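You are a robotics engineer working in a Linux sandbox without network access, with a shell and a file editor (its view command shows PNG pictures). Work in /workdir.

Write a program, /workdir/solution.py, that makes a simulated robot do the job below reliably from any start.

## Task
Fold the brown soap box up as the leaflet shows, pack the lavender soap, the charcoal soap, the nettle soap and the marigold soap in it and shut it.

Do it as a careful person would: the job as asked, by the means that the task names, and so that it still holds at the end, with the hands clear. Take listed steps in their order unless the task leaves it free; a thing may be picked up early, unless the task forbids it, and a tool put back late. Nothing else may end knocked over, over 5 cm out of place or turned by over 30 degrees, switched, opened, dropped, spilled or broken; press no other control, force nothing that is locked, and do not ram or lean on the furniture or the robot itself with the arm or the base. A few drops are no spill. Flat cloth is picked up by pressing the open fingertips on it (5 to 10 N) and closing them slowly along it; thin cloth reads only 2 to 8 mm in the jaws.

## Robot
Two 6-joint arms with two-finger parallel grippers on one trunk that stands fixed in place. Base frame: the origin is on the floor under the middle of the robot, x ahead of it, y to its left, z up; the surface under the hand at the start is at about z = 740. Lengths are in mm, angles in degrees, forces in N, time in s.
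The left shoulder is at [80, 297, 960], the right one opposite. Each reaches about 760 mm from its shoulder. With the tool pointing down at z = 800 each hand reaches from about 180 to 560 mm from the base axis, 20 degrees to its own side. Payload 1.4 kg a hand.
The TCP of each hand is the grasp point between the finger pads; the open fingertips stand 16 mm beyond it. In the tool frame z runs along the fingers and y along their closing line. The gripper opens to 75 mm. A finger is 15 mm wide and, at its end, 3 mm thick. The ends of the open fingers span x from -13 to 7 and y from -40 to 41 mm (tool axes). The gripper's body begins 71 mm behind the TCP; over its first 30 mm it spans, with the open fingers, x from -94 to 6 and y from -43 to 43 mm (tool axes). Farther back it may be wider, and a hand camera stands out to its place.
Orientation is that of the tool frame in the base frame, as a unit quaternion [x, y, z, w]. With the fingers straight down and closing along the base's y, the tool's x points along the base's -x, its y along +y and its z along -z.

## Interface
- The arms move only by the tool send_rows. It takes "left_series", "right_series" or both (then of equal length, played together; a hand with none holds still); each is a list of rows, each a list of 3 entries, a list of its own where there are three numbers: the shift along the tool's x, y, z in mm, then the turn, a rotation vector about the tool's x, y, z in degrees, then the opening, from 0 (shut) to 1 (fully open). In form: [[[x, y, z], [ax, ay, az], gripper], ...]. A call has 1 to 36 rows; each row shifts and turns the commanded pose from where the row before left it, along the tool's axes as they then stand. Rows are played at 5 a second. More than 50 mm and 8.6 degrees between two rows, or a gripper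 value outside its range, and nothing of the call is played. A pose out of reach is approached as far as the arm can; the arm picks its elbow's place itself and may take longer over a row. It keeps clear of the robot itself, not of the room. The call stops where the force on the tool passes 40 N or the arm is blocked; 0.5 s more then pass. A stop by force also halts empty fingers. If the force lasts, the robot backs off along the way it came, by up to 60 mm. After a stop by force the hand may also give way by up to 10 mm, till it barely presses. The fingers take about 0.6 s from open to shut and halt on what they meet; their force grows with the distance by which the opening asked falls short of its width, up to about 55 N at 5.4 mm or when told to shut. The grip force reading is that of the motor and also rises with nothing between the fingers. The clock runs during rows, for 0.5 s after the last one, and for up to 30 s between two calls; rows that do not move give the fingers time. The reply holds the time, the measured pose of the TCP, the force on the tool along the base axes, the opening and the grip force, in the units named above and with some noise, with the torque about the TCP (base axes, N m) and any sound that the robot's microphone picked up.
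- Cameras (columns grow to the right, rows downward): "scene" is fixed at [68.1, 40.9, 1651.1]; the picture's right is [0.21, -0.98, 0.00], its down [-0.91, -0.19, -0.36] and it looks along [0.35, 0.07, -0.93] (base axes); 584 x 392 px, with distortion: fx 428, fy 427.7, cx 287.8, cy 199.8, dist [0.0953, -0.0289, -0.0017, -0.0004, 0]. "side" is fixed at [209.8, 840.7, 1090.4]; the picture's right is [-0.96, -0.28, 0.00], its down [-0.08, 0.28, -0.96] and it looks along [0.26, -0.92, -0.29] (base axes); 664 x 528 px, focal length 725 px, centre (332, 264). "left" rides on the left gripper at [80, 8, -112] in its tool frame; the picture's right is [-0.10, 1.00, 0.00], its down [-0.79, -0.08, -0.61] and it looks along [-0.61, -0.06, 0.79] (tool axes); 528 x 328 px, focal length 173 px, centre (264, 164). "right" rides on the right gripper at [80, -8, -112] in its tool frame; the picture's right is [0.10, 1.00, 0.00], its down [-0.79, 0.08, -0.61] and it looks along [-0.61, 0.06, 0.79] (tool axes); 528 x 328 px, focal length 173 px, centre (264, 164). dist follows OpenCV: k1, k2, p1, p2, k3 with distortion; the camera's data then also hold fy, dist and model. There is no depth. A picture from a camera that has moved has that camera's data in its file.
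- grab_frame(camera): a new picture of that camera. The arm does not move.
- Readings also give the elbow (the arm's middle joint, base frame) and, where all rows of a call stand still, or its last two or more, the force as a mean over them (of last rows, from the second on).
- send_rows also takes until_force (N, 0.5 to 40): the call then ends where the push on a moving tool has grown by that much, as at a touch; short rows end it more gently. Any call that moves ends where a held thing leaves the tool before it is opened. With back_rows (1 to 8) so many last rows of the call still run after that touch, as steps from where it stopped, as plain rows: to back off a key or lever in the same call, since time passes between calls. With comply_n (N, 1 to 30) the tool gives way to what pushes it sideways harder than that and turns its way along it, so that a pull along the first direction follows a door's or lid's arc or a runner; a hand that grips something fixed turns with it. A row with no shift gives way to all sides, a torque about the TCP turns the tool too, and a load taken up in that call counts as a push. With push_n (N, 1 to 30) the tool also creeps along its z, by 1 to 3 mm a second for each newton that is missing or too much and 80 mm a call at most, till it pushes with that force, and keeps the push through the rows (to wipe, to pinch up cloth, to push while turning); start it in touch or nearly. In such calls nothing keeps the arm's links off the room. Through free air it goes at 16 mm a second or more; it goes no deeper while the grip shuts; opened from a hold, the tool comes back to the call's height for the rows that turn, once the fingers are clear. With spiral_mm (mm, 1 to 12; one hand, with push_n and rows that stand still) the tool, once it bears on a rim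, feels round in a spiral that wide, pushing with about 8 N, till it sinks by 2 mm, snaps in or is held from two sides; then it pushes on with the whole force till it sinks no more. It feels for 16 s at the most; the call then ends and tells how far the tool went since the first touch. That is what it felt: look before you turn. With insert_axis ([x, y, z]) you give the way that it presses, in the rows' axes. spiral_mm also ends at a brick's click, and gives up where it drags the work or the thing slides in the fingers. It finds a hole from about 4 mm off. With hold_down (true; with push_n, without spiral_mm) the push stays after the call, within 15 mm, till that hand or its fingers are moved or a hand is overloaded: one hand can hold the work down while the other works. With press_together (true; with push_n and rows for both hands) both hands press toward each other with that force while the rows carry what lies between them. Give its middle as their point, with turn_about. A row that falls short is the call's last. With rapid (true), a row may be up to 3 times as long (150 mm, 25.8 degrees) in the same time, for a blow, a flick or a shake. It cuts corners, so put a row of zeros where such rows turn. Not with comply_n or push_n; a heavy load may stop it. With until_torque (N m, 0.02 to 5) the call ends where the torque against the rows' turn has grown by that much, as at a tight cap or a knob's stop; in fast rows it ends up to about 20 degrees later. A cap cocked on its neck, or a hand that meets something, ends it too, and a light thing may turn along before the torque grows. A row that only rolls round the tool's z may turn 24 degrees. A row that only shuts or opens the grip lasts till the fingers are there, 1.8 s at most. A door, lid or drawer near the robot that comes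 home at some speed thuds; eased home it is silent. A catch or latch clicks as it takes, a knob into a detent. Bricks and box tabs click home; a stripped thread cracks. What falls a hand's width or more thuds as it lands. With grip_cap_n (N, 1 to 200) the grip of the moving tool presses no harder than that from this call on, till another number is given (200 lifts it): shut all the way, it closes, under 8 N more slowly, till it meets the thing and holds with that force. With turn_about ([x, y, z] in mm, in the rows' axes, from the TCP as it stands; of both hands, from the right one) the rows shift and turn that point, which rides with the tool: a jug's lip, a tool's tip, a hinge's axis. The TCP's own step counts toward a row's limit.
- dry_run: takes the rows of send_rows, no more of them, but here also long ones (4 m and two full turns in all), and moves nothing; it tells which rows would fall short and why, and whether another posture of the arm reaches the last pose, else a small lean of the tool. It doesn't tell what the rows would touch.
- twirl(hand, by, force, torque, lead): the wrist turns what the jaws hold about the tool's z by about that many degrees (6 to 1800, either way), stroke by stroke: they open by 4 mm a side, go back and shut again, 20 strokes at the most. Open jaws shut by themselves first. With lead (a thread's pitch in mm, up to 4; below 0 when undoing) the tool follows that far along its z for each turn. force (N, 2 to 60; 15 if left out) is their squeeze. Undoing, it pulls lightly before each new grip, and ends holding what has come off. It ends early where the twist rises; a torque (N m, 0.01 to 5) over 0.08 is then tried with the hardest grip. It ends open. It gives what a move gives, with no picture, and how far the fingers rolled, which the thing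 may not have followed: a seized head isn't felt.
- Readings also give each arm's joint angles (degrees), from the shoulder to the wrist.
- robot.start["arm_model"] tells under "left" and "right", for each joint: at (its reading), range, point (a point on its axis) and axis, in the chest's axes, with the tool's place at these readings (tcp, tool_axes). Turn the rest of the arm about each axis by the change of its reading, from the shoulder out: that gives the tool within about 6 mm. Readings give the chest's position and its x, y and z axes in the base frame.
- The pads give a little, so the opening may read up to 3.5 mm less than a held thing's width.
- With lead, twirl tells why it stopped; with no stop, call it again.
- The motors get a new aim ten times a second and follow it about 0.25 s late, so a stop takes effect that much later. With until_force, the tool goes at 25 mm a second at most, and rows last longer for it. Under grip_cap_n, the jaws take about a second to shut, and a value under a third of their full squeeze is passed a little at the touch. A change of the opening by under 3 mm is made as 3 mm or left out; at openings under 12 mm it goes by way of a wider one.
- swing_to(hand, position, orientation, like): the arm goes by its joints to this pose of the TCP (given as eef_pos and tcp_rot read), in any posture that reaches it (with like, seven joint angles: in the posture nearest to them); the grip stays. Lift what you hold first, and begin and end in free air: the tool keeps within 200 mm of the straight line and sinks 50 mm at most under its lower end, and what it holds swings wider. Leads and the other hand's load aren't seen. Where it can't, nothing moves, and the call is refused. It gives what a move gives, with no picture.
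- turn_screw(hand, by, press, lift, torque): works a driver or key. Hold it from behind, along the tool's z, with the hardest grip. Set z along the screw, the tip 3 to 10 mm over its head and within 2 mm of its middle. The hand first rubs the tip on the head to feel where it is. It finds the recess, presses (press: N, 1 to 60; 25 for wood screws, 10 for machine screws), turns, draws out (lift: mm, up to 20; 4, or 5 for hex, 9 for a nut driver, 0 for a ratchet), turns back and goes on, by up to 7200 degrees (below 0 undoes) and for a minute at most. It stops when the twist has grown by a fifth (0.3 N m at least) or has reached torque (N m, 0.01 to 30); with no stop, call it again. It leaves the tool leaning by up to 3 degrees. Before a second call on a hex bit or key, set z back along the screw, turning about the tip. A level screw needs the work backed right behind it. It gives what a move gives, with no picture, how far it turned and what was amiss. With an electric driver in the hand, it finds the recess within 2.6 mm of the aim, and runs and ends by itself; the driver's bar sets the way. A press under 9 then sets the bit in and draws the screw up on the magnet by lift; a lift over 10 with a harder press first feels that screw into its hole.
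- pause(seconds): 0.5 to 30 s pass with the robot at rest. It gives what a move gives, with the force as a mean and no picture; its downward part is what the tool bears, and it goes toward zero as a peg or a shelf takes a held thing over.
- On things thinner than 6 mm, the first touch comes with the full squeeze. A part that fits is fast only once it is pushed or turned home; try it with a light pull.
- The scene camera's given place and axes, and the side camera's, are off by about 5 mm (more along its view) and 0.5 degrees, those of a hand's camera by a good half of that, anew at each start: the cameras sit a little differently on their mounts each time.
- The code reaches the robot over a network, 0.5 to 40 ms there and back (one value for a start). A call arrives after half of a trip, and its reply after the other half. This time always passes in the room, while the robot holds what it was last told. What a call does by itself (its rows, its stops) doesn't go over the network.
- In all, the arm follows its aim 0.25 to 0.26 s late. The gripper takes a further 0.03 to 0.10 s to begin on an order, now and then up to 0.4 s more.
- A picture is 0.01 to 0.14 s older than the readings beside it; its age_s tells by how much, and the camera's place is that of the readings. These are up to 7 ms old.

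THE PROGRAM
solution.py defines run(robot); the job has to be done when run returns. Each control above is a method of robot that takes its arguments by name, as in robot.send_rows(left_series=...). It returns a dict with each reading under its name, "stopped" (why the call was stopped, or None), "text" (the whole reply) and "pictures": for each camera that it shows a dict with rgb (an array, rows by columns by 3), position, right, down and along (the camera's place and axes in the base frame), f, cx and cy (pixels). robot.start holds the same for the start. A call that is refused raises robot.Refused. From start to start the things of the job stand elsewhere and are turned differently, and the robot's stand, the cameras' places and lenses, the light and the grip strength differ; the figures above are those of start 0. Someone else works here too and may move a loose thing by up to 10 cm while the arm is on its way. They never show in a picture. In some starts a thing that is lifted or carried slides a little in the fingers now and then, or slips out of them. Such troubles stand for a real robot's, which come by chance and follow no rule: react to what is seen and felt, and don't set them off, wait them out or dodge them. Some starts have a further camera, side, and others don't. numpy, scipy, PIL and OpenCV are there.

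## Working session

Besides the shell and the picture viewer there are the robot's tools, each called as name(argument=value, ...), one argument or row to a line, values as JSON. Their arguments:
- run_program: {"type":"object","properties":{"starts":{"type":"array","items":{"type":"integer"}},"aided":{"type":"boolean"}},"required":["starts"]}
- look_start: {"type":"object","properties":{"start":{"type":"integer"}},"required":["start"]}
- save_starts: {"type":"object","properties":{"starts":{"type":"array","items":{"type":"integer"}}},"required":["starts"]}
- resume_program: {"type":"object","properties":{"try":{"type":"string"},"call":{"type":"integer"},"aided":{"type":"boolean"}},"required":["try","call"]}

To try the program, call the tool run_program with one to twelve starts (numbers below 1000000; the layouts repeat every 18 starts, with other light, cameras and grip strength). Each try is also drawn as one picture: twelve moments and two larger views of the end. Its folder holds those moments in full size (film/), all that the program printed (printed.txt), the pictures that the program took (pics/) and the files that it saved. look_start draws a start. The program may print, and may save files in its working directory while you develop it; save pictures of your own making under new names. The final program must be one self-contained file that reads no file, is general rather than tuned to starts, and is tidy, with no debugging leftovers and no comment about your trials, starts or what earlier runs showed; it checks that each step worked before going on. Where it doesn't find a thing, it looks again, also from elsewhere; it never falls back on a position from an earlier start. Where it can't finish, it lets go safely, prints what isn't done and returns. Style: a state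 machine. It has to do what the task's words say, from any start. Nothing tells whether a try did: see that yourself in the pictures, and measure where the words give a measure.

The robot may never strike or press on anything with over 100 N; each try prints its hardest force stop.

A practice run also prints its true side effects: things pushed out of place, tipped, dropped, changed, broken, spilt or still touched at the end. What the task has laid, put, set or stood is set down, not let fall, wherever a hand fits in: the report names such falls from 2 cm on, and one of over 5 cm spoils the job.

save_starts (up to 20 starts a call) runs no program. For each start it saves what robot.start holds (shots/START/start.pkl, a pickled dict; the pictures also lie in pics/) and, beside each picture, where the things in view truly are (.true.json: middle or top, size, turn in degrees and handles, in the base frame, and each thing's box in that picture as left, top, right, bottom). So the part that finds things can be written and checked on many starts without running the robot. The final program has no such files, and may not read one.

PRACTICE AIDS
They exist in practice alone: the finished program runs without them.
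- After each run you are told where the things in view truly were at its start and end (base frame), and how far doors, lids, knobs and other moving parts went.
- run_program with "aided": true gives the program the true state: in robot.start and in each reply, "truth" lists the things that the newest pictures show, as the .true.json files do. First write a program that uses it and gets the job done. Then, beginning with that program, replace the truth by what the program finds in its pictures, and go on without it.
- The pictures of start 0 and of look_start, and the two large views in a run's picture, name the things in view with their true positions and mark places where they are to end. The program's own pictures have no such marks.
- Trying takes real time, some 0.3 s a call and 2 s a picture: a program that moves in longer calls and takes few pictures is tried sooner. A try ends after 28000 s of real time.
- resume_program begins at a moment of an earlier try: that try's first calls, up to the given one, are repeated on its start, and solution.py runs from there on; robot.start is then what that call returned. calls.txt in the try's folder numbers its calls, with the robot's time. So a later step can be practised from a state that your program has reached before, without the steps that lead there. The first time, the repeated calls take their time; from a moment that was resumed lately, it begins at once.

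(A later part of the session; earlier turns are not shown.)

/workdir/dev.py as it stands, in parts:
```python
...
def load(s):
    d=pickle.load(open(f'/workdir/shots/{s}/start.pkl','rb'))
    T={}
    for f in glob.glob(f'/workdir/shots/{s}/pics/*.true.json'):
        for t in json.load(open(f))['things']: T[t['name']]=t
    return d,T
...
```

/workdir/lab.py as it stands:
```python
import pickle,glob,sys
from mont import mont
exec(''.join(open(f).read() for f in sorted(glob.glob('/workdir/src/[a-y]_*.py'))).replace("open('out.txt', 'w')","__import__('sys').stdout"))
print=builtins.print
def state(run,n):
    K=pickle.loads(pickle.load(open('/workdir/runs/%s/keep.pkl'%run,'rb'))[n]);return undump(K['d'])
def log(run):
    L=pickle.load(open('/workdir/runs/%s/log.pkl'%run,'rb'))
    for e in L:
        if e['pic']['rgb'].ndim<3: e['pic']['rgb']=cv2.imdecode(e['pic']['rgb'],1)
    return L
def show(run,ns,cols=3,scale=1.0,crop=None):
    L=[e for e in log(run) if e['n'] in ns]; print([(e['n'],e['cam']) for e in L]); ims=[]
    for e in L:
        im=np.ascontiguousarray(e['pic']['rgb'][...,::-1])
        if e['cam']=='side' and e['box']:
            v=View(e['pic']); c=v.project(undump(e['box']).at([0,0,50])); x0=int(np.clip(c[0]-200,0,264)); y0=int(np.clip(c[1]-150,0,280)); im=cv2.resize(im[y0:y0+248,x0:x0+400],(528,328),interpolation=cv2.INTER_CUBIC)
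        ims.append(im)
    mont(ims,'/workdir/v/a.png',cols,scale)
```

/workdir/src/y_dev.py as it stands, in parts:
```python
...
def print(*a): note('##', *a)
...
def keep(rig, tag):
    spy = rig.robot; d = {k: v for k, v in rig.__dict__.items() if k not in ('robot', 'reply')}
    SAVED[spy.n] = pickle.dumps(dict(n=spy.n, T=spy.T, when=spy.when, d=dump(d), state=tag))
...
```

```bash
cd /workdir; cat src/d_box.py src/d_track.py
```

```text
# ---------------------------------------------------------------- the box
# Box frame: the origin is on the table under the middle of the base, u points to the lid, v to its left.

CARD = 2.6
SIDE_V, END_U, EAR_U, WALL = 91.4, 74.1, 70.8, 39.3
TOP_U, INNER_U, LID_U, FLAP_U, WING_V = -113.4, -120.3, 113.4, 251.0, 86.3

# The left half of the flat blank's outline, from the inner wall to the tuck flap.
HALF_BLANK = [(-157.5, 0), (-157.5, 32), (-160.5, 33), (-160.5, 67), (-157.5, 68), (-157.5, 85.9), (-121.4, 88.7),
              (-121.4, 118.7), (-101.5, 128.7), (-71, 128.7), (-71, 130.7), (71, 130.7), (71, 128.7),
              (97.5, 128.7), (117.3, 118.7), (117.3, 86.3), (119.2, 86.3), (126.2, 100.3), (139.3, 110.4),
              (154.4, 118), (233.5, 118), (245.3, 87.1), (251, 86.3), (251, 82.6), (282.8, 70.4), (282.8, 0)]


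def mirrored(half):
    return np.array(half + [(u, -v) for u, v in half[::-1] if v], float)


BLANK = mirrored(HALF_BLANK)


def rim(polygon, spacing=3.0):
    """Points along a clockwise outline, with its direction and outward normal there."""
    points, along = [], []
    for a, b in zip(polygon, np.roll(polygon, -1, 0)):
        length = np.linalg.norm(b - a)
        for t in np.arange(3, length - 2.99, spacing):
            points.append(a + (b - a) * t / length)
            along.append((b - a) / length)
    points, along = (np.pad(x, ((0, 0), (0, 1))) for x in (points, along))
    return points, along, np.cross(UP, along)


def panels():
    """Name: parent, flat outline, a point of the crease, and the axis that the panel folds about."""
    table = {
        "base": (None, [(-END_U, 0), (-END_U, 90), (END_U, 90), (END_U, 0)], 0, 0),
        "front": ("base", [(TOP_U, 0), (TOP_U, 88.7), (-END_U, 88.7), (-END_U, 0)], -END_U, 1),
        "top": ("front", [(INNER_U, 0), (INNER_U, 88.7), (TOP_U, 88.7), (TOP_U, 0)], TOP_U, 1),
        "inner": ("top", HALF_BLANK[:6] + [(INNER_U, 88.7), (INNER_U, 0)], INNER_U, 1),
        "back": ("base", [(END_U, 0), (END_U, 88.7), (LID_U, 88.7), (LID_U, 0)], END_U, -1),
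        "lid": ("back", [(LID_U, 0), (LID_U, WING_V), (FLAP_U, WING_V), (FLAP_U, 0)], LID_U, -1),
        "flap": ("lid", [(FLAP_U, 0)] + HALF_BLANK[-3:], FLAP_U, -1)}
    table = {name: (parent, mirrored(half), vec(u, 0, CARD / 2), vec(0, sign, 0))
             for name, (parent, half, u, sign) in table.items()}
    for side, hand in ((1, "left"), (-1, "right")):
        for name, parent, outline, u, v, axis in (
                ("side", "base", [(-71, SIDE_V), (-71, 130.7), (71, 130.7), (71, SIDE_V)], 0, SIDE_V, (side, 0, 0)),
                ("front ear", hand + " side", [(-121.4, 94)] + HALF_BLANK[7:10] + [(-71, 94)], -EAR_U, 0, (0, 1, 0)),
                ("back ear", hand + " side", [(71, 94)] + HALF_BLANK[12:15] + [(117.3, 94)], EAR_U, 0, (0, -1, 0)),
                ("wing", "lid", HALF_BLANK[16:22], 0, WING_V, (side, 0, 0))):
            outline = np.array(outline[::side], float) * [1, side]
            table[hand + " " + name] = parent, outline, vec(u, v * side, CARD / 2), vec(*axis)
    return table


PANELS = panels()


class Box:
    """Where the box lies and how far each panel is folded."""

    def __init__(self, x, y, heading):
        self.x, self.y, self.heading = x, y, heading
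        self.folds = dict.fromkeys(PANELS, 0.0)

    @property
    def pose(self):
        return vec(self.x, self.y, self.heading)

    def outline(self):
        """The corners of the flat blank in the base frame."""
        return self.at(np.pad(BLANK, ((0, 0), (0, 1))))

    def at(self, points):
        return np.asarray(points, float) @ yaw(self.heading).T + [self.x, self.y, TABLE]

    def local(self, points):
        return (np.asarray(points, float) - [self.x, self.y, TABLE]) @ yaw(self.heading)

    def frames(self, folds=None):
        """For each panel the turn and shift that take its flat points to the base frame."""
        folds = {**self.folds, **(folds or {})}
        frames = {None: (yaw(self.heading), vec(self.x, self.y, TABLE))}
        for name, (parent, _, point, axis) in PANELS.items():
            (R, t), turn = frames[parent], rot(axis * folds[name])
            frames[name] = R @ turn, R @ (point - turn @ point) + t
        return frames


def lid_rise(box):
    """The angle at which the middle of the lid stands over the back crease."""
    turn, shift = box.frames()["lid"]
    u, _, z = box.local(turn @ vec(182, 0, CARD / 2) + shift)
    return bearing(u - END_U, z - CARD / 2)


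def find_blank(views):
    """The flat blank's rough place, by laying its shape over the table seen from above."""
    cell = 4.0
    xs, ys = np.arange(-150, 1100, cell), np.arange(-750, 750, cell)
    card = np.clip(sum(view.plan(view.cardness(), xs, ys, TABLE + CARD) for view in views), -1, 1)
    best = None
    for heading in np.arange(-180, 180, 2.0):
        corners = (BLANK @ yaw(heading)[:2, :2].T / cell + 80)[:, ::-1]
        shape = cv2.fillPoly(np.zeros((161, 161), np.uint8), [np.int32(corners * 16)], 1, shift=4)
        border = cv2.dilate(shape, np.ones((9, 9), np.uint8)) - shape
        pattern = shape / shape.sum() - 0.6 * border / border.sum()
        score = cv2.matchTemplate(card, pattern.astype(np.float32), cv2.TM_CCORR) / 1.6
        i, j = np.unravel_index(score.argmax(), score.shape)
        if best is None or score[i, j] > best[0]:
            best = score[i, j], Box(xs[i + 80], ys[j + 80], heading)
    return best


def place_camera(view, box, rough):
    """Moves the view's camera so that the flat blank's outline fits; tells whether it did."""
    points, along, outward = rim(BLANK)
    clear = ~((abs(points[:, 1]) < 98) & (abs(abs(points[:, 0]) - 119) < 4))
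    turn = yaw(box.heading)
    points, along, outward = box.at(points[clear]), along[clear] @ turn.T, outward[clear] @ turn.T
    if rough:
        card = cv2.GaussianBlur(view.cardness().astype(np.float32), (0, 0), 2)
        probes = [view.local(points[::3] + outward[::3] * d) for d in (-12, 12)]

        def fit(spin):
            inside, outside = (view.pixels(probe @ rot(spin)) for probe in probes)
            return ((sample(card, inside) - sample(card, outside)) * view.shows(inside) * view.shows(outside)).sum()

        grid = np.arange(-10, 10.1, 2)
        view.axes = view.axes @ rot(max(((a, b, c) for a in grid for b in grid for c in (-6, -3, 0, 3, 6)), key=fit))
    for reach in (16, 12, 8, 5, 3, 2, 2):
        edge = points + np.outer(((view.position - points) * outward).sum(1) < 0, UP * CARD)
        pixels, normal = normals(view, edge, along, outward)
        steps = np.arange(-reach - 3, reach + 3.1, 0.5)
        line = pixels[:, None] + normal[:, None] * steps[:, None]
        warm, grey = sample(view.warm, line), sample(view.grey, line)
        plausible = (warm[:, :-12] > 0.3) & (warm[:, :-12] < 1) & (warm[:, 12:] < 0.25) & (grey[:, 12:] > 0.45)
        offset, strength = peak((warm[:, 4:-8] - warm[:, 8:-4]) * plausible, steps[6:-6])
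        good = (strength > 0.12) & view.shows(pixels) & (view.local(edge)[:, 2] > 20)
        if good.sum() < 80:
            return False
        found, local = (pixels + normal * offset[:, None])[good], view.local(edge[good])

        def misses(x):
            return ((view.pixels((local - x[:3]) @ rot(x[3:] / 4)) - found) * normal[good]).sum(1)

        result = least_squares(lambda x: np.r_[misses(x), x * 0.03], np.zeros(6), loss="cauchy",
                               f_scale=max(0.5, reach / 4), max_nfev=8)
        view.position, view.axes = view.position + view.axes @ result.x[:3], view.axes @ rot(result.x[3:] / 4)
    return (abs(misses(result.x)) < 0.5).sum() > max(130, 0.75 * good.sum())


def calibrate(arms, box, sightings):
    """Fits both arms' errors and the blank's place to the sightings (arm, picture, camera on the box)."""
    eye_shifts = [arm.eye_shift for arm in arms]
    start = vec(box.x, box.y, box.heading)
    spread = np.r_[np.tile([0.5, 0.6, 0.7, 5, 4, 4, 20, 20, 20, 0.7, 0.7, 0.7, 0.35, 0.35, 0.35], 2), 10, 10, 2]

    def misses(x):
        box.x, box.y, box.heading = start + x[30:]
        out = [x / spread]
        for arm, eye_shift, own in zip(arms, eye_shifts, x[:30].reshape(2, 15)):
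            arm.joint_error, arm.base_error = own[:6].copy(), own[6:9].copy()
            arm.eye_shift, arm.eye_turn = eye_shift + own[9:12], own[12:].copy()
            usual = vec(380, 100 * arm.side, 820), orient(0)
            out.append((arm.true(usual)[0] - usual[0]) / 6)
        for arm, picture, (position, axes) in sightings:
            p, R = arm.camera(picture)
            out += [(p - box.at(position)) / 0.7, unrot(R @ (yaw(box.heading) @ axes).T) / 0.17]
        return np.concatenate(out)

    rest = misses(least_squares(misses, np.zeros(33), x_scale=spread, loss="soft_l1", max_nfev=25).x)
    return np.sqrt(np.mean(rest[39:] ** 2))



# ---------------------------------------------------------------- following the box in pictures

def panel_map():
    """Which panel each square millimetre of the flat blank belongs to."""
    labels = np.full((500, 300), -1, np.int8)
    for index, (_, outline, _, _) in enumerate(PANELS.values()):
        cv2.fillPoly(labels, [np.int32((outline + MAP_ORIGIN - 0.5)[:, ::-1] * 16)], index, shift=4)
    return labels


def panel_rims():
    """Points on the panels' rims: their panel, place, direction and outward normal, and whether card is cut there."""
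    parts = []
    for index, (_, outline, _, _) in enumerate(PANELS.values()):
        points, along, outward = rim(outline, RIM_SPACING)
        beyond = np.int32(points + 1.8 * outward)[:, :2] + MAP_ORIGIN
        cut = PANEL_MAP[beyond[:, 0], beyond[:, 1]] < 0
        parts.append((np.full(len(points), index), points + UP * CARD / 2, along, outward, cut))
    return [np.concatenate(column) for column in zip(*parts)]


MAP_ORIGIN, RIM_SPACING = np.array([190, 150]), 7.0
PANEL_MAP = panel_map()
RIM_PANEL, RIM_POINT, RIM_ALONG, RIM_OUTWARD, RIM_CUT = panel_rims()
CORNER_PANEL = np.concatenate([np.full(len(panel[1]), index) for index, panel in enumerate(PANELS.values())])
CORNER_POINT = np.pad(np.concatenate([panel[1] for panel in PANELS.values()]), ((0, 0), (0, 1))) + UP * CARD / 2


def placed(box):
    """The panels' turns and shifts, and their corners in the base frame."""
    frames = box.frames()
    turns, shifts = (np.array([frames[name][part] for name in PANELS]) for part in (0, 1))
    return turns, shifts, np.einsum("nij,nj->ni", turns[CORNER_PANEL], CORNER_POINT) + shifts[CORNER_PANEL]


class Evidence:
    """What a view has to say on where card is and where its edges run."""

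    def __init__(self, view):
        self.view = view
        dark = (view.grey < 0.45) & (view.warm < 0.25)
        dark[:view.height // 3] = False
        fingers = cv2.dilate(cv2.medianBlur(np.uint8(dark), 5), np.ones((7, 7), np.uint8)) > 0
        card = np.clip(np.minimum(view.warm - 0.27, 1.1 - view.warm) / 0.12, -1, 1)
        card = np.minimum(card, np.clip((0.22 - abs(view.green)) / 0.05, -1, 1))
        self.card = np.float32(card * ~fingers * np.clip(view.grey / 0.2 - 0.3, 0, 1))

        def slopes(image):
            return [cv2.Sobel(np.float32(image), cv2.CV_32F, *order) / 8 for order in ((1, 0), (0, 1))]

        wx, wy = slopes(cv2.GaussianBlur(np.clip(view.warm, 0, 0.6), (0, 0), 0.9))
        gx, gy = slopes(np.log(view.grey + 0.1))
        grain = [cv2.GaussianBlur(part, (0, 0), 1.1) for part in (gx * gx - gy * gy, 2 * gx * gy)]
        self.maps = np.dstack([wx, wy, *grain]) * np.float32(~fingers)[..., None]

    def shape(self, corners):
        """The pixels that the panels with these corners cover."""
        pixels = np.int32(np.clip(self.view.project(corners), -2000, 2000) * 16)
        mask = np.zeros(self.card.shape, np.uint8)
        for polygon in np.split(pixels, np.flatnonzero(np.diff(CORNER_PANEL)) + 1):
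            cv2.fillPoly(mask, [polygon], 1, shift=4)
        return mask

    def cover(self, corners):
        """How much more card than other things lies under the panels."""
        mask = self.shape(corners)
        return cv2.mean(self.card, mask)[0] * cv2.countNonZero(mask)

    def share(self, box):
        """The part of the box's shape that shows card."""
        return cv2.mean(np.uint8(self.card > 0.2), self.shape(placed(box)[2]))[0]

    def search(self, box):
        """For each of several headings, the place on the whole table that suits the box's shape best."""
        xs, ys = np.arange(-120, 1000, 6.0), np.arange(-720, 720, 6.0)
        card = self.view.plan(self.card, xs, ys, TABLE + 15)
        corners = box.local(placed(box)[2])
        for heading in box.heading + np.arange(-90, 91, 15):
            outline = cv2.convexHull(np.int32((corners @ yaw(heading).T)[:, 1::-1] / 6 + 50))
            shape = cv2.fillPoly(np.zeros((101, 101), np.float32), [outline], 1)
            score = cv2.matchTemplate(card, 2 * shape - cv2.dilate(shape, np.ones((7, 7))), cv2.TM_CCORR)
            i, j = np.unravel_index(score.argmax(), score.shape)
            yield xs[i + 50], ys[j + 50], heading

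    def edges(self, turns, shifts, points, along, outward, across):
        """The length of the panels' visible rims that lies on edges of the picture."""
        view = self.view
        eye = np.einsum("pji,pj->pi", turns, view.position - shifts)[:, None]
        rays = (points + outward - view.position) @ turns
        share = (CARD / 2 - eye[..., 2]) / (rays[..., 2] + 1e-9)
        cells = np.int32(np.clip(eye[..., :2] + share[..., None] * rays[..., :2] + MAP_ORIGIN, 0, (499, 299)))
        hit = PANEL_MAP[cells[..., 0], cells[..., 1]] == np.arange(len(turns))[:, None]
        seen = ~(hit & (share > 0) & (share < 1 - 3.5 / np.linalg.norm(points - view.position, axis=1))).any(0)
        middle, ahead, beyond, face = view.project(points[seen] + np.array([0 * along, along, outward, across])[:, seen])
        length = np.linalg.norm(ahead - middle, axis=1) + 1e-9
        normal = (ahead - middle)[:, ::-1] * [-1, 1] / length[:, None]
        normal *= np.sign(((beyond - middle) * normal).sum(1))[:, None]
        brink = middle + normal * abs(((face - middle) * normal).sum(1))[:, None] * CARD / 2

        def at(image, pixels):
            return cv2.remap(image, np.float32(pixels[None]), None, cv2.INTER_LINEAR)[0]

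        (x, y), grain = normal.T, at(self.maps, middle)[:, 2:]
        outline = np.clip(-(at(self.maps, brink)[:, :2] * normal).sum(1) / 0.13, 0, 1.3)
        line = np.sqrt(np.clip(grain[:, 0] * (x * x - y * y) + grain[:, 1] * 2 * x * y, 0, None))
        line = np.tanh(line / 0.08) * np.clip(at(self.card, middle - 3 * normal) + 0.5, 0, 1)
        strength = np.maximum(outline, 0.7 * line) - np.where(RIM_CUT[seen], 0.2, 0.12)
        return (strength * np.minimum(length, 1.2) * view.shows(middle)).sum() * RIM_SPACING


def likeness(box, evidence):
    """How well a box fits the pictures."""
    turns, shifts, corners = placed(box)
    turn = turns[RIM_PANEL]
    points, along, outward = (np.einsum("nij,nj->ni", turn, x) for x in (RIM_POINT, RIM_ALONG, RIM_OUTWARD))
    points += shifts[RIM_PANEL]
    return sum(0.15 * part.cover(corners) + part.edges(turns, shifts, points, along, outward, turn[..., 2])
               for part in evidence)


def track(box, views, unsure):
    """Fits the box's place and folds to the views; unsure gives the ranges of the folds that may have changed much."""
    names = ["x", "y", "heading"] + list(PANELS)[1:]
    expected = np.r_[box.pose, [box.folds[name] for name in names[3:]]]
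    doubt = np.array([40, 40, 15] + [25 if name in unsure else 5 for name in names[3:]])
    evidence, scores = [Evidence(view) for view in views], {}

    def put(state):
        box.x, box.y, box.heading = state[:3]
        box.folds.update(zip(names[3:], state[3:]))

    def score(state):
        key = state.round(2).tobytes()
        if key not in scores:
            put(state)
            scores[key] = likeness(box, evidence) - 6 * np.log1p(((state - expected) / doubt) ** 2).sum()
        return scores[key] if 150 < state[0] < 700 and abs(state[1]) < 400 else -np.inf

    def unit(**amounts):
        return np.array([amounts.get(name, 0.0) for name in names])

    def climb(state, moves, steps):
        for step in steps:
            for move in moves:
                for sign in (1, -1):
                    while score(state + sign * step * move) > score(state):
                        state = state + sign * step * move
        return state

    def sweep(state, step, *group):
        places = [names.index(name) for name in group if name in unsure]
        grid = np.array(np.meshgrid(*[np.arange(*unsure[names[i]], step) for i in places])).reshape(len(places), -1).T
        trials = np.tile(state, (len(grid) + 1, 1))
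        trials[1:, places] = grid
        return max(trials, key=score)

    def refold(state, pairs):
        for pair in pairs:
            if set(pair) <= set(unsure):
                state = climb(sweep(state, 9, *pair), [unit(**{name: 1}) for name in pair], (3,))
        for name in names:
            if name in unsure:
                state = sweep(state, 4, name)
        return state

    slides = [unit(x=1), unit(y=1), unit(heading=0.4), unit(y=1, heading=-0.4), unit(y=1, heading=0.4)]
    bends = [unit(**{name: 2}) for name in names[3:]] + [unit(**{a: 2, b: -2}) for a, b in CHAINS] + [
        unit(**{a: 2, b: -3}) for a, b in CHAINS]
    state = max(climb(refold(expected, ()), slides, (4, 2)), climb(expected, slides, (32, 16, 8, 4, 2)), key=score)
    put(state)
    if np.linalg.norm(state[:3] - expected[:3]) > 25 or evidence[-1].share(box) < 0.45:
        starts = [np.r_[pose, expected[3:]] for pose in evidence[-1].search(box)]
        state = max([state] + [climb(start, slides, (16, 8, 4, 2)) for start in starts], key=score)
    state = refold(state, CHAINS)
    for step in (2, 1, 0.5):
        state = climb(climb(state, slides, (2 * step, step)), bends, (max(step, 1),))
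    put(state)
    if evidence[-1].share(box) < 0.3:
        put(expected)
        raise Trouble("the box is not to be seen")


CHAINS = [("front", "top"), ("top", "inner"), ("back", "lid"), ("lid", "flap")]
```

```bash
cd /workdir; export OMP_NUM_THREADS=1 OPENBLAS_NUM_THREADS=1; cat ov.py; tail -42 runs/073_start17/out.txt | cut -c1-220; ls runs | tail -20; python3 ov.py 073_start17 3 012 586 604 622 647
```

```text
# ov.py RUN cols cams n... : tracker overlays (n = call of the left picture)
from tt import *
run=sys.argv[1]; C={c['n']:c for c in cases(run)}; ims=[]
for n in sys.argv[4:]:
    c=C[int(n)]; box=copy.deepcopy(c['prior']); track(box,c['views'],c['unsure']); print(n,tell(box),'share %.2f'%Evidence(c['views'][-1]).share(box))
    for i in sys.argv[3]:
        v=c['views'][int(i)]; k=2 if i!='2' else 3; im=overlay(v,box,k); im=cv2.addWeighted(im,.45,cv2.resize(np.ascontiguousarray(v.picture['rgb'][...,::-1]),None,fx=k,fy=k,interpolation=cv2.INTER_CUBIC),.75,0)
        p=v.project(box.at([45,0,50]))*k; x0=int(np.clip(p[0]-260,0,im.shape[1]-520)); y0=int(np.clip(p[1]-190,0,im.shape[0]-380)); ims.append(im[y0:y0+380,x0:x0+520])
mont(ims,'/workdir/v/a.png',int(sys.argv[2]),1.0)
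 > knead_front 335
   T 435,-22,0 F=26 T=45 LBE=87  
 > roll_front 355
   ! 376 ['heard: click, click']
   T 437,-24,1 F=89 T=76 I=102 LS=90 LFE=90 RS=90 RFE=90  ERR T+30
 > seat_front 384
   T 437,-24,1 T=90 I=89  ERR T+30 LW-14 RW-14
 > shift_box 399 350.0
   T 351,-21,-1   ERR T+33 LW-14
 > carry_soap 414 lavender 
      left (368,176,-59) ->(389,20) (0, 180, 0)
   T 351,-21,-1   ERR T+33 LW-14
 > carry_soap 438 nettle 
      right (525,-224,-1) ->(386,-65) (0, 0, 6)
   T 351,-21,-1 RBE=86  ERR T+33 LW-16 RBE+16
 > carry_soap 465 charcoal 
      left (588,190,-1) ->(328,22) (0, 180, 24)
   T 351,-21,-1   ERR T+33 LW-14 RBE+16
 > carry_soap 491 marigold 
      right (522,-345,-86) ->(327,-64) (0, 0, 0)
   T 351,-21,-1   ERR T+33 LW-14 RBE+16
 > fold_flap 519
   T 354,-18,0 FL=66  ERR T+25
 > fold_wings 547
   ! 553 ['stopped in row 5 (right hand): the held thing left the tool; ']
   ! 560 ['the left forearm leant on something, up to 8 N']
   T 368,-13,-3 L=26 FL=52 LW=69 RW=55  ERR T+27
 > shift_box 571 350.0
   T 364,-12,-3   ERR T+26
 > lower_lid 589
   T 363,-11,-4 I=126 B=41 FL=44  
 > lower_lid 607
   T 356,-9,-5 B=88 L=70 FL=51 LW=88 RW=86  
 > tuck_flap 625
   T 363,-10,-2 I=121 L=84  
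 > tuck_flap 650
   T 370,-8,0 B=87 L=88 FL=44  
 > tuck_flap 671
   T 380,-6,2   
 > tuck_flap 691
   T 388,-4,3   ERR LFE-14 RFE-14
GAVE UP tucking
068_start9
069_start12
069_start4
069_start9
070_start9
071_start12
071_start4
071_start9
072_start12
072_start3
072_start9
073_start0
073_start10
073_start14
073_start17
073_start3
073_start9
074_start0
075_start0
076_start3
586 365,-12,-2 F=96 T=79 I=126 B=40 L=27 FL=50 LS=90 LFE=86 LBE=92 LW=66 RS=92 RFE=84 RBE=94 RW=56 share 0.58
604 360,-10,-3 F=100 T=79 I=126 B=37 L=34 FL=44 LS=90 LFE=90 LBE=90 LW=66 RS=90 RFE=90 RBE=92 RW=58 share 0.56
622 354,-8,-5 F=90 T=79 I=127 B=87 L=71 FL=52 LS=90 LFE=86 LBE=90 LW=92 RS=88 RFE=86 RBE=92 RW=88 share 0.92
647 360,-10,-2 F=90 T=79 I=121 B=88 L=86 FL=52 LS=90 LFE=86 LBE=90 LW=92 RS=88 RFE=86 RBE=92 RW=88 share 0.95
```

View /workdir/v/a.png

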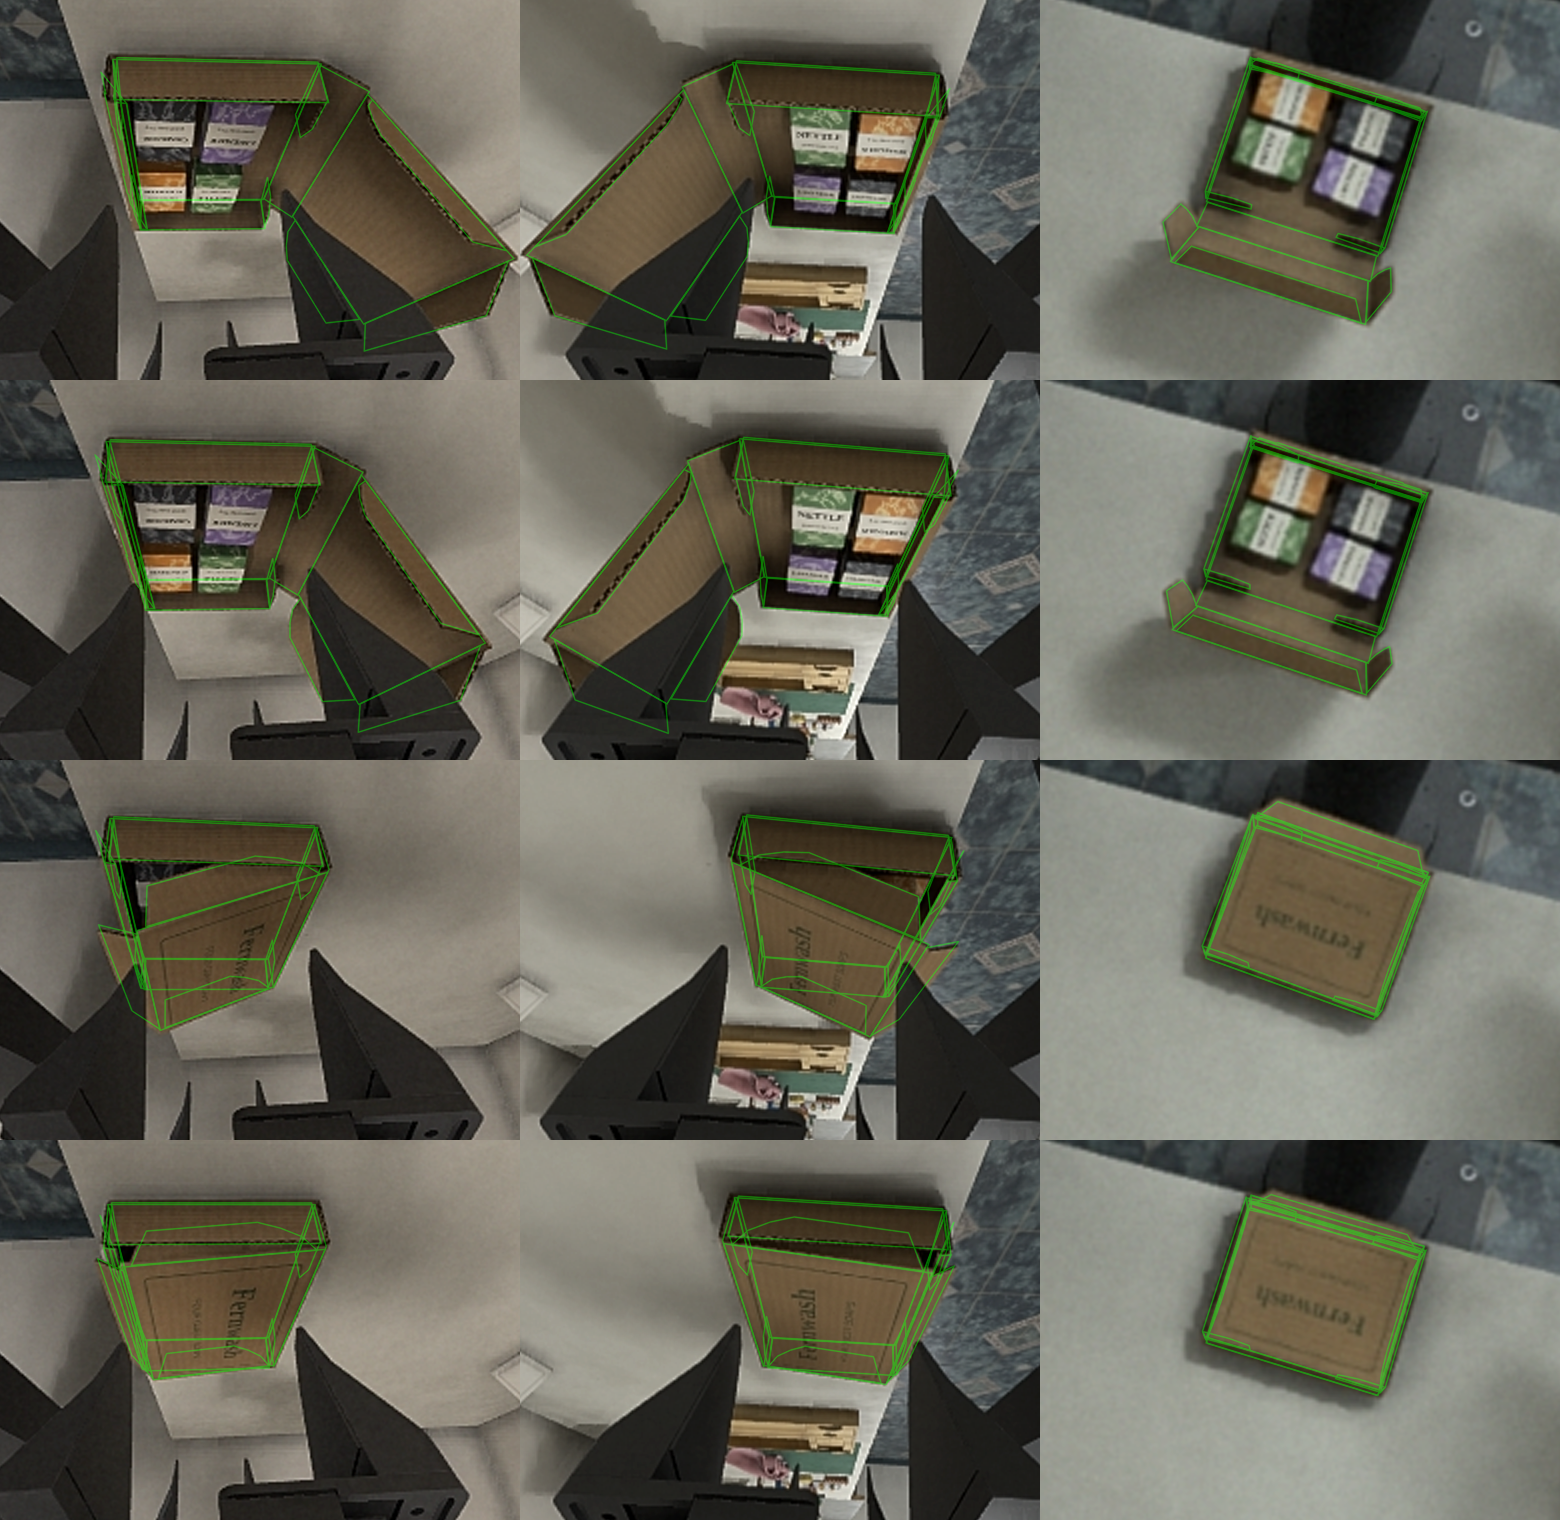

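```bash
cd /workdir; cat sub.py; cat outs.sh; cat show.py; python3 - <<'E'
import pickle
for r in ('073_start17','073_start14'):
    k=pickle.load(open('/workdir/runs/%s/keep.pkl'%r,'rb'))
    print(r,[(n,pickle.loads(v)['state']) for n,v in k.items() if n>480])
E
tail -22 runs/073_start14/out.txt | cut -c1-200
```

```text
def sub(f,a,b,c=1):
    f=f if '/' in f else [__import__('glob').glob('/workdir/src/%s*.py'%f)][0][0]
    s=open(f).read(); assert a in s,(f,a); open(f,'w').write(s.replace(a,b,c))
def subdef(f,name,new,until=None):
    f=__import__('glob').glob('/workdir/src/%s*.py'%f)[0]
    s=open(f).read(); i=s.index('def %s('%name); ind=s[s.rfind('\n',0,i)+1:i]; i-=len(ind)
    import re
    m=re.search(r'\n\n+(?=%s\S)'%(' {0,%d}'%len(ind)),s[i:]); j=i+m.start() if m else len(s)-1
    open(f,'w').write(s[:i]+new.strip('\n')+s[j:])
#!/bin/bash
# outs.sh NNN [starts]: print out.txt of a batch
for D in $(ls -d runs/$1_start${2:-*}/ | sort -V); do echo "#### $D"; cat $D/out.txt 2>/dev/null| sed "s/\.0\b//g; s/  */ /g; s/(the readings are from after the stop)//" | cut -c1-${W:-220} | awk '{ if ($1=="T"||$1=="B"||$1=="left"||$1=="right") printf " %s",$0; else printf "\n%s",$0 } END {print ""}' | sed "s/  */ /g"; tail -4 $D/printed.txt | cut -c1-300; done
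from lab import *
a=sys.argv; show(a[1],[int(x) for x in a[4:]],int(a[2]),float(a[3]))
073_start17 [(490, 'packing'), (518, 'packing'), (519, 'folding_flap'), (547, 'folding_wings'), (571, 'lowering_lid'), (589, 'lowering_lid'), (607, 'lowering_lid'), (625, 'tucking'), (650, 'tucking'), (671, 'tucking'), (691, 'tucking'), (713, 'tucking')]
073_start14 [(507, 'packing'), (533, 'packing'), (561, 'packing'), (562, 'folding_flap'), (588, 'folding_wings'), (611, 'lowering_lid'), (629, 'lowering_lid'), (647, 'lowering_lid'), (666, 'tucking'), (683, 'tucking')]
   T 343,-12,-1   ERR T+16 LFE+18 LBE+13 RFE+22
 > fold_flap 562
   T 346,-9,-0 FL=66  ERR T+16 LFE+18 RFE+22
 > fold_wings 588
   T 354,0,-5 L=31 FL=48 LW=68 RW=56  ERR T+16 LBE+13 RFE+26 RBE+15
 > lower_lid 611
   T 347,3,-7 B=36 LBE=94  ERR T+16 RFE+22 RBE+17
 > shift_box 629 345
   T 342,-2,-1   ERR T+16 LBE+14 RBE+19
 > lower_lid 647
   T 338,-3,-2 B=89 L=70 FL=48 LW=88 RW=86  ERR LBE+14 RBE+19
 > tuck_flap 666
   ! 669 ["right hand out of reach, : row 11 (row 11: the arm would meet the robot's body; short by 3.0 mm and 1.0 degrees)"]
  l 669 37,28,67  tip 38,28,68 rot 0,0,0 F 1,-1,2 w0 
  r 669 -100,-20,100  tip -101,-22,104 rot 1,0,-1 F -1,-1,0 w0 
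## TROUBLE 672 tucking a pose is out of reach
   T 338,-3,-2 LBE=110 RBE=108  
 > tuck_flap 683
   ! 687 ["right hand out of reach, : row 4 (row 4: the arm would meet the robot's body; short by 7.0 mm and 0.0 degrees)"]
  l 687 37,28,67  tip 39,29,68 rot 0,-1,0 F 0,2,1 w0 
  r 687 -96,-20,53  tip -96,-20,63 rot 0,0,0 F -2,-3,3 w0 
## TROUBLE 690 tucking a pose is out of reach
```

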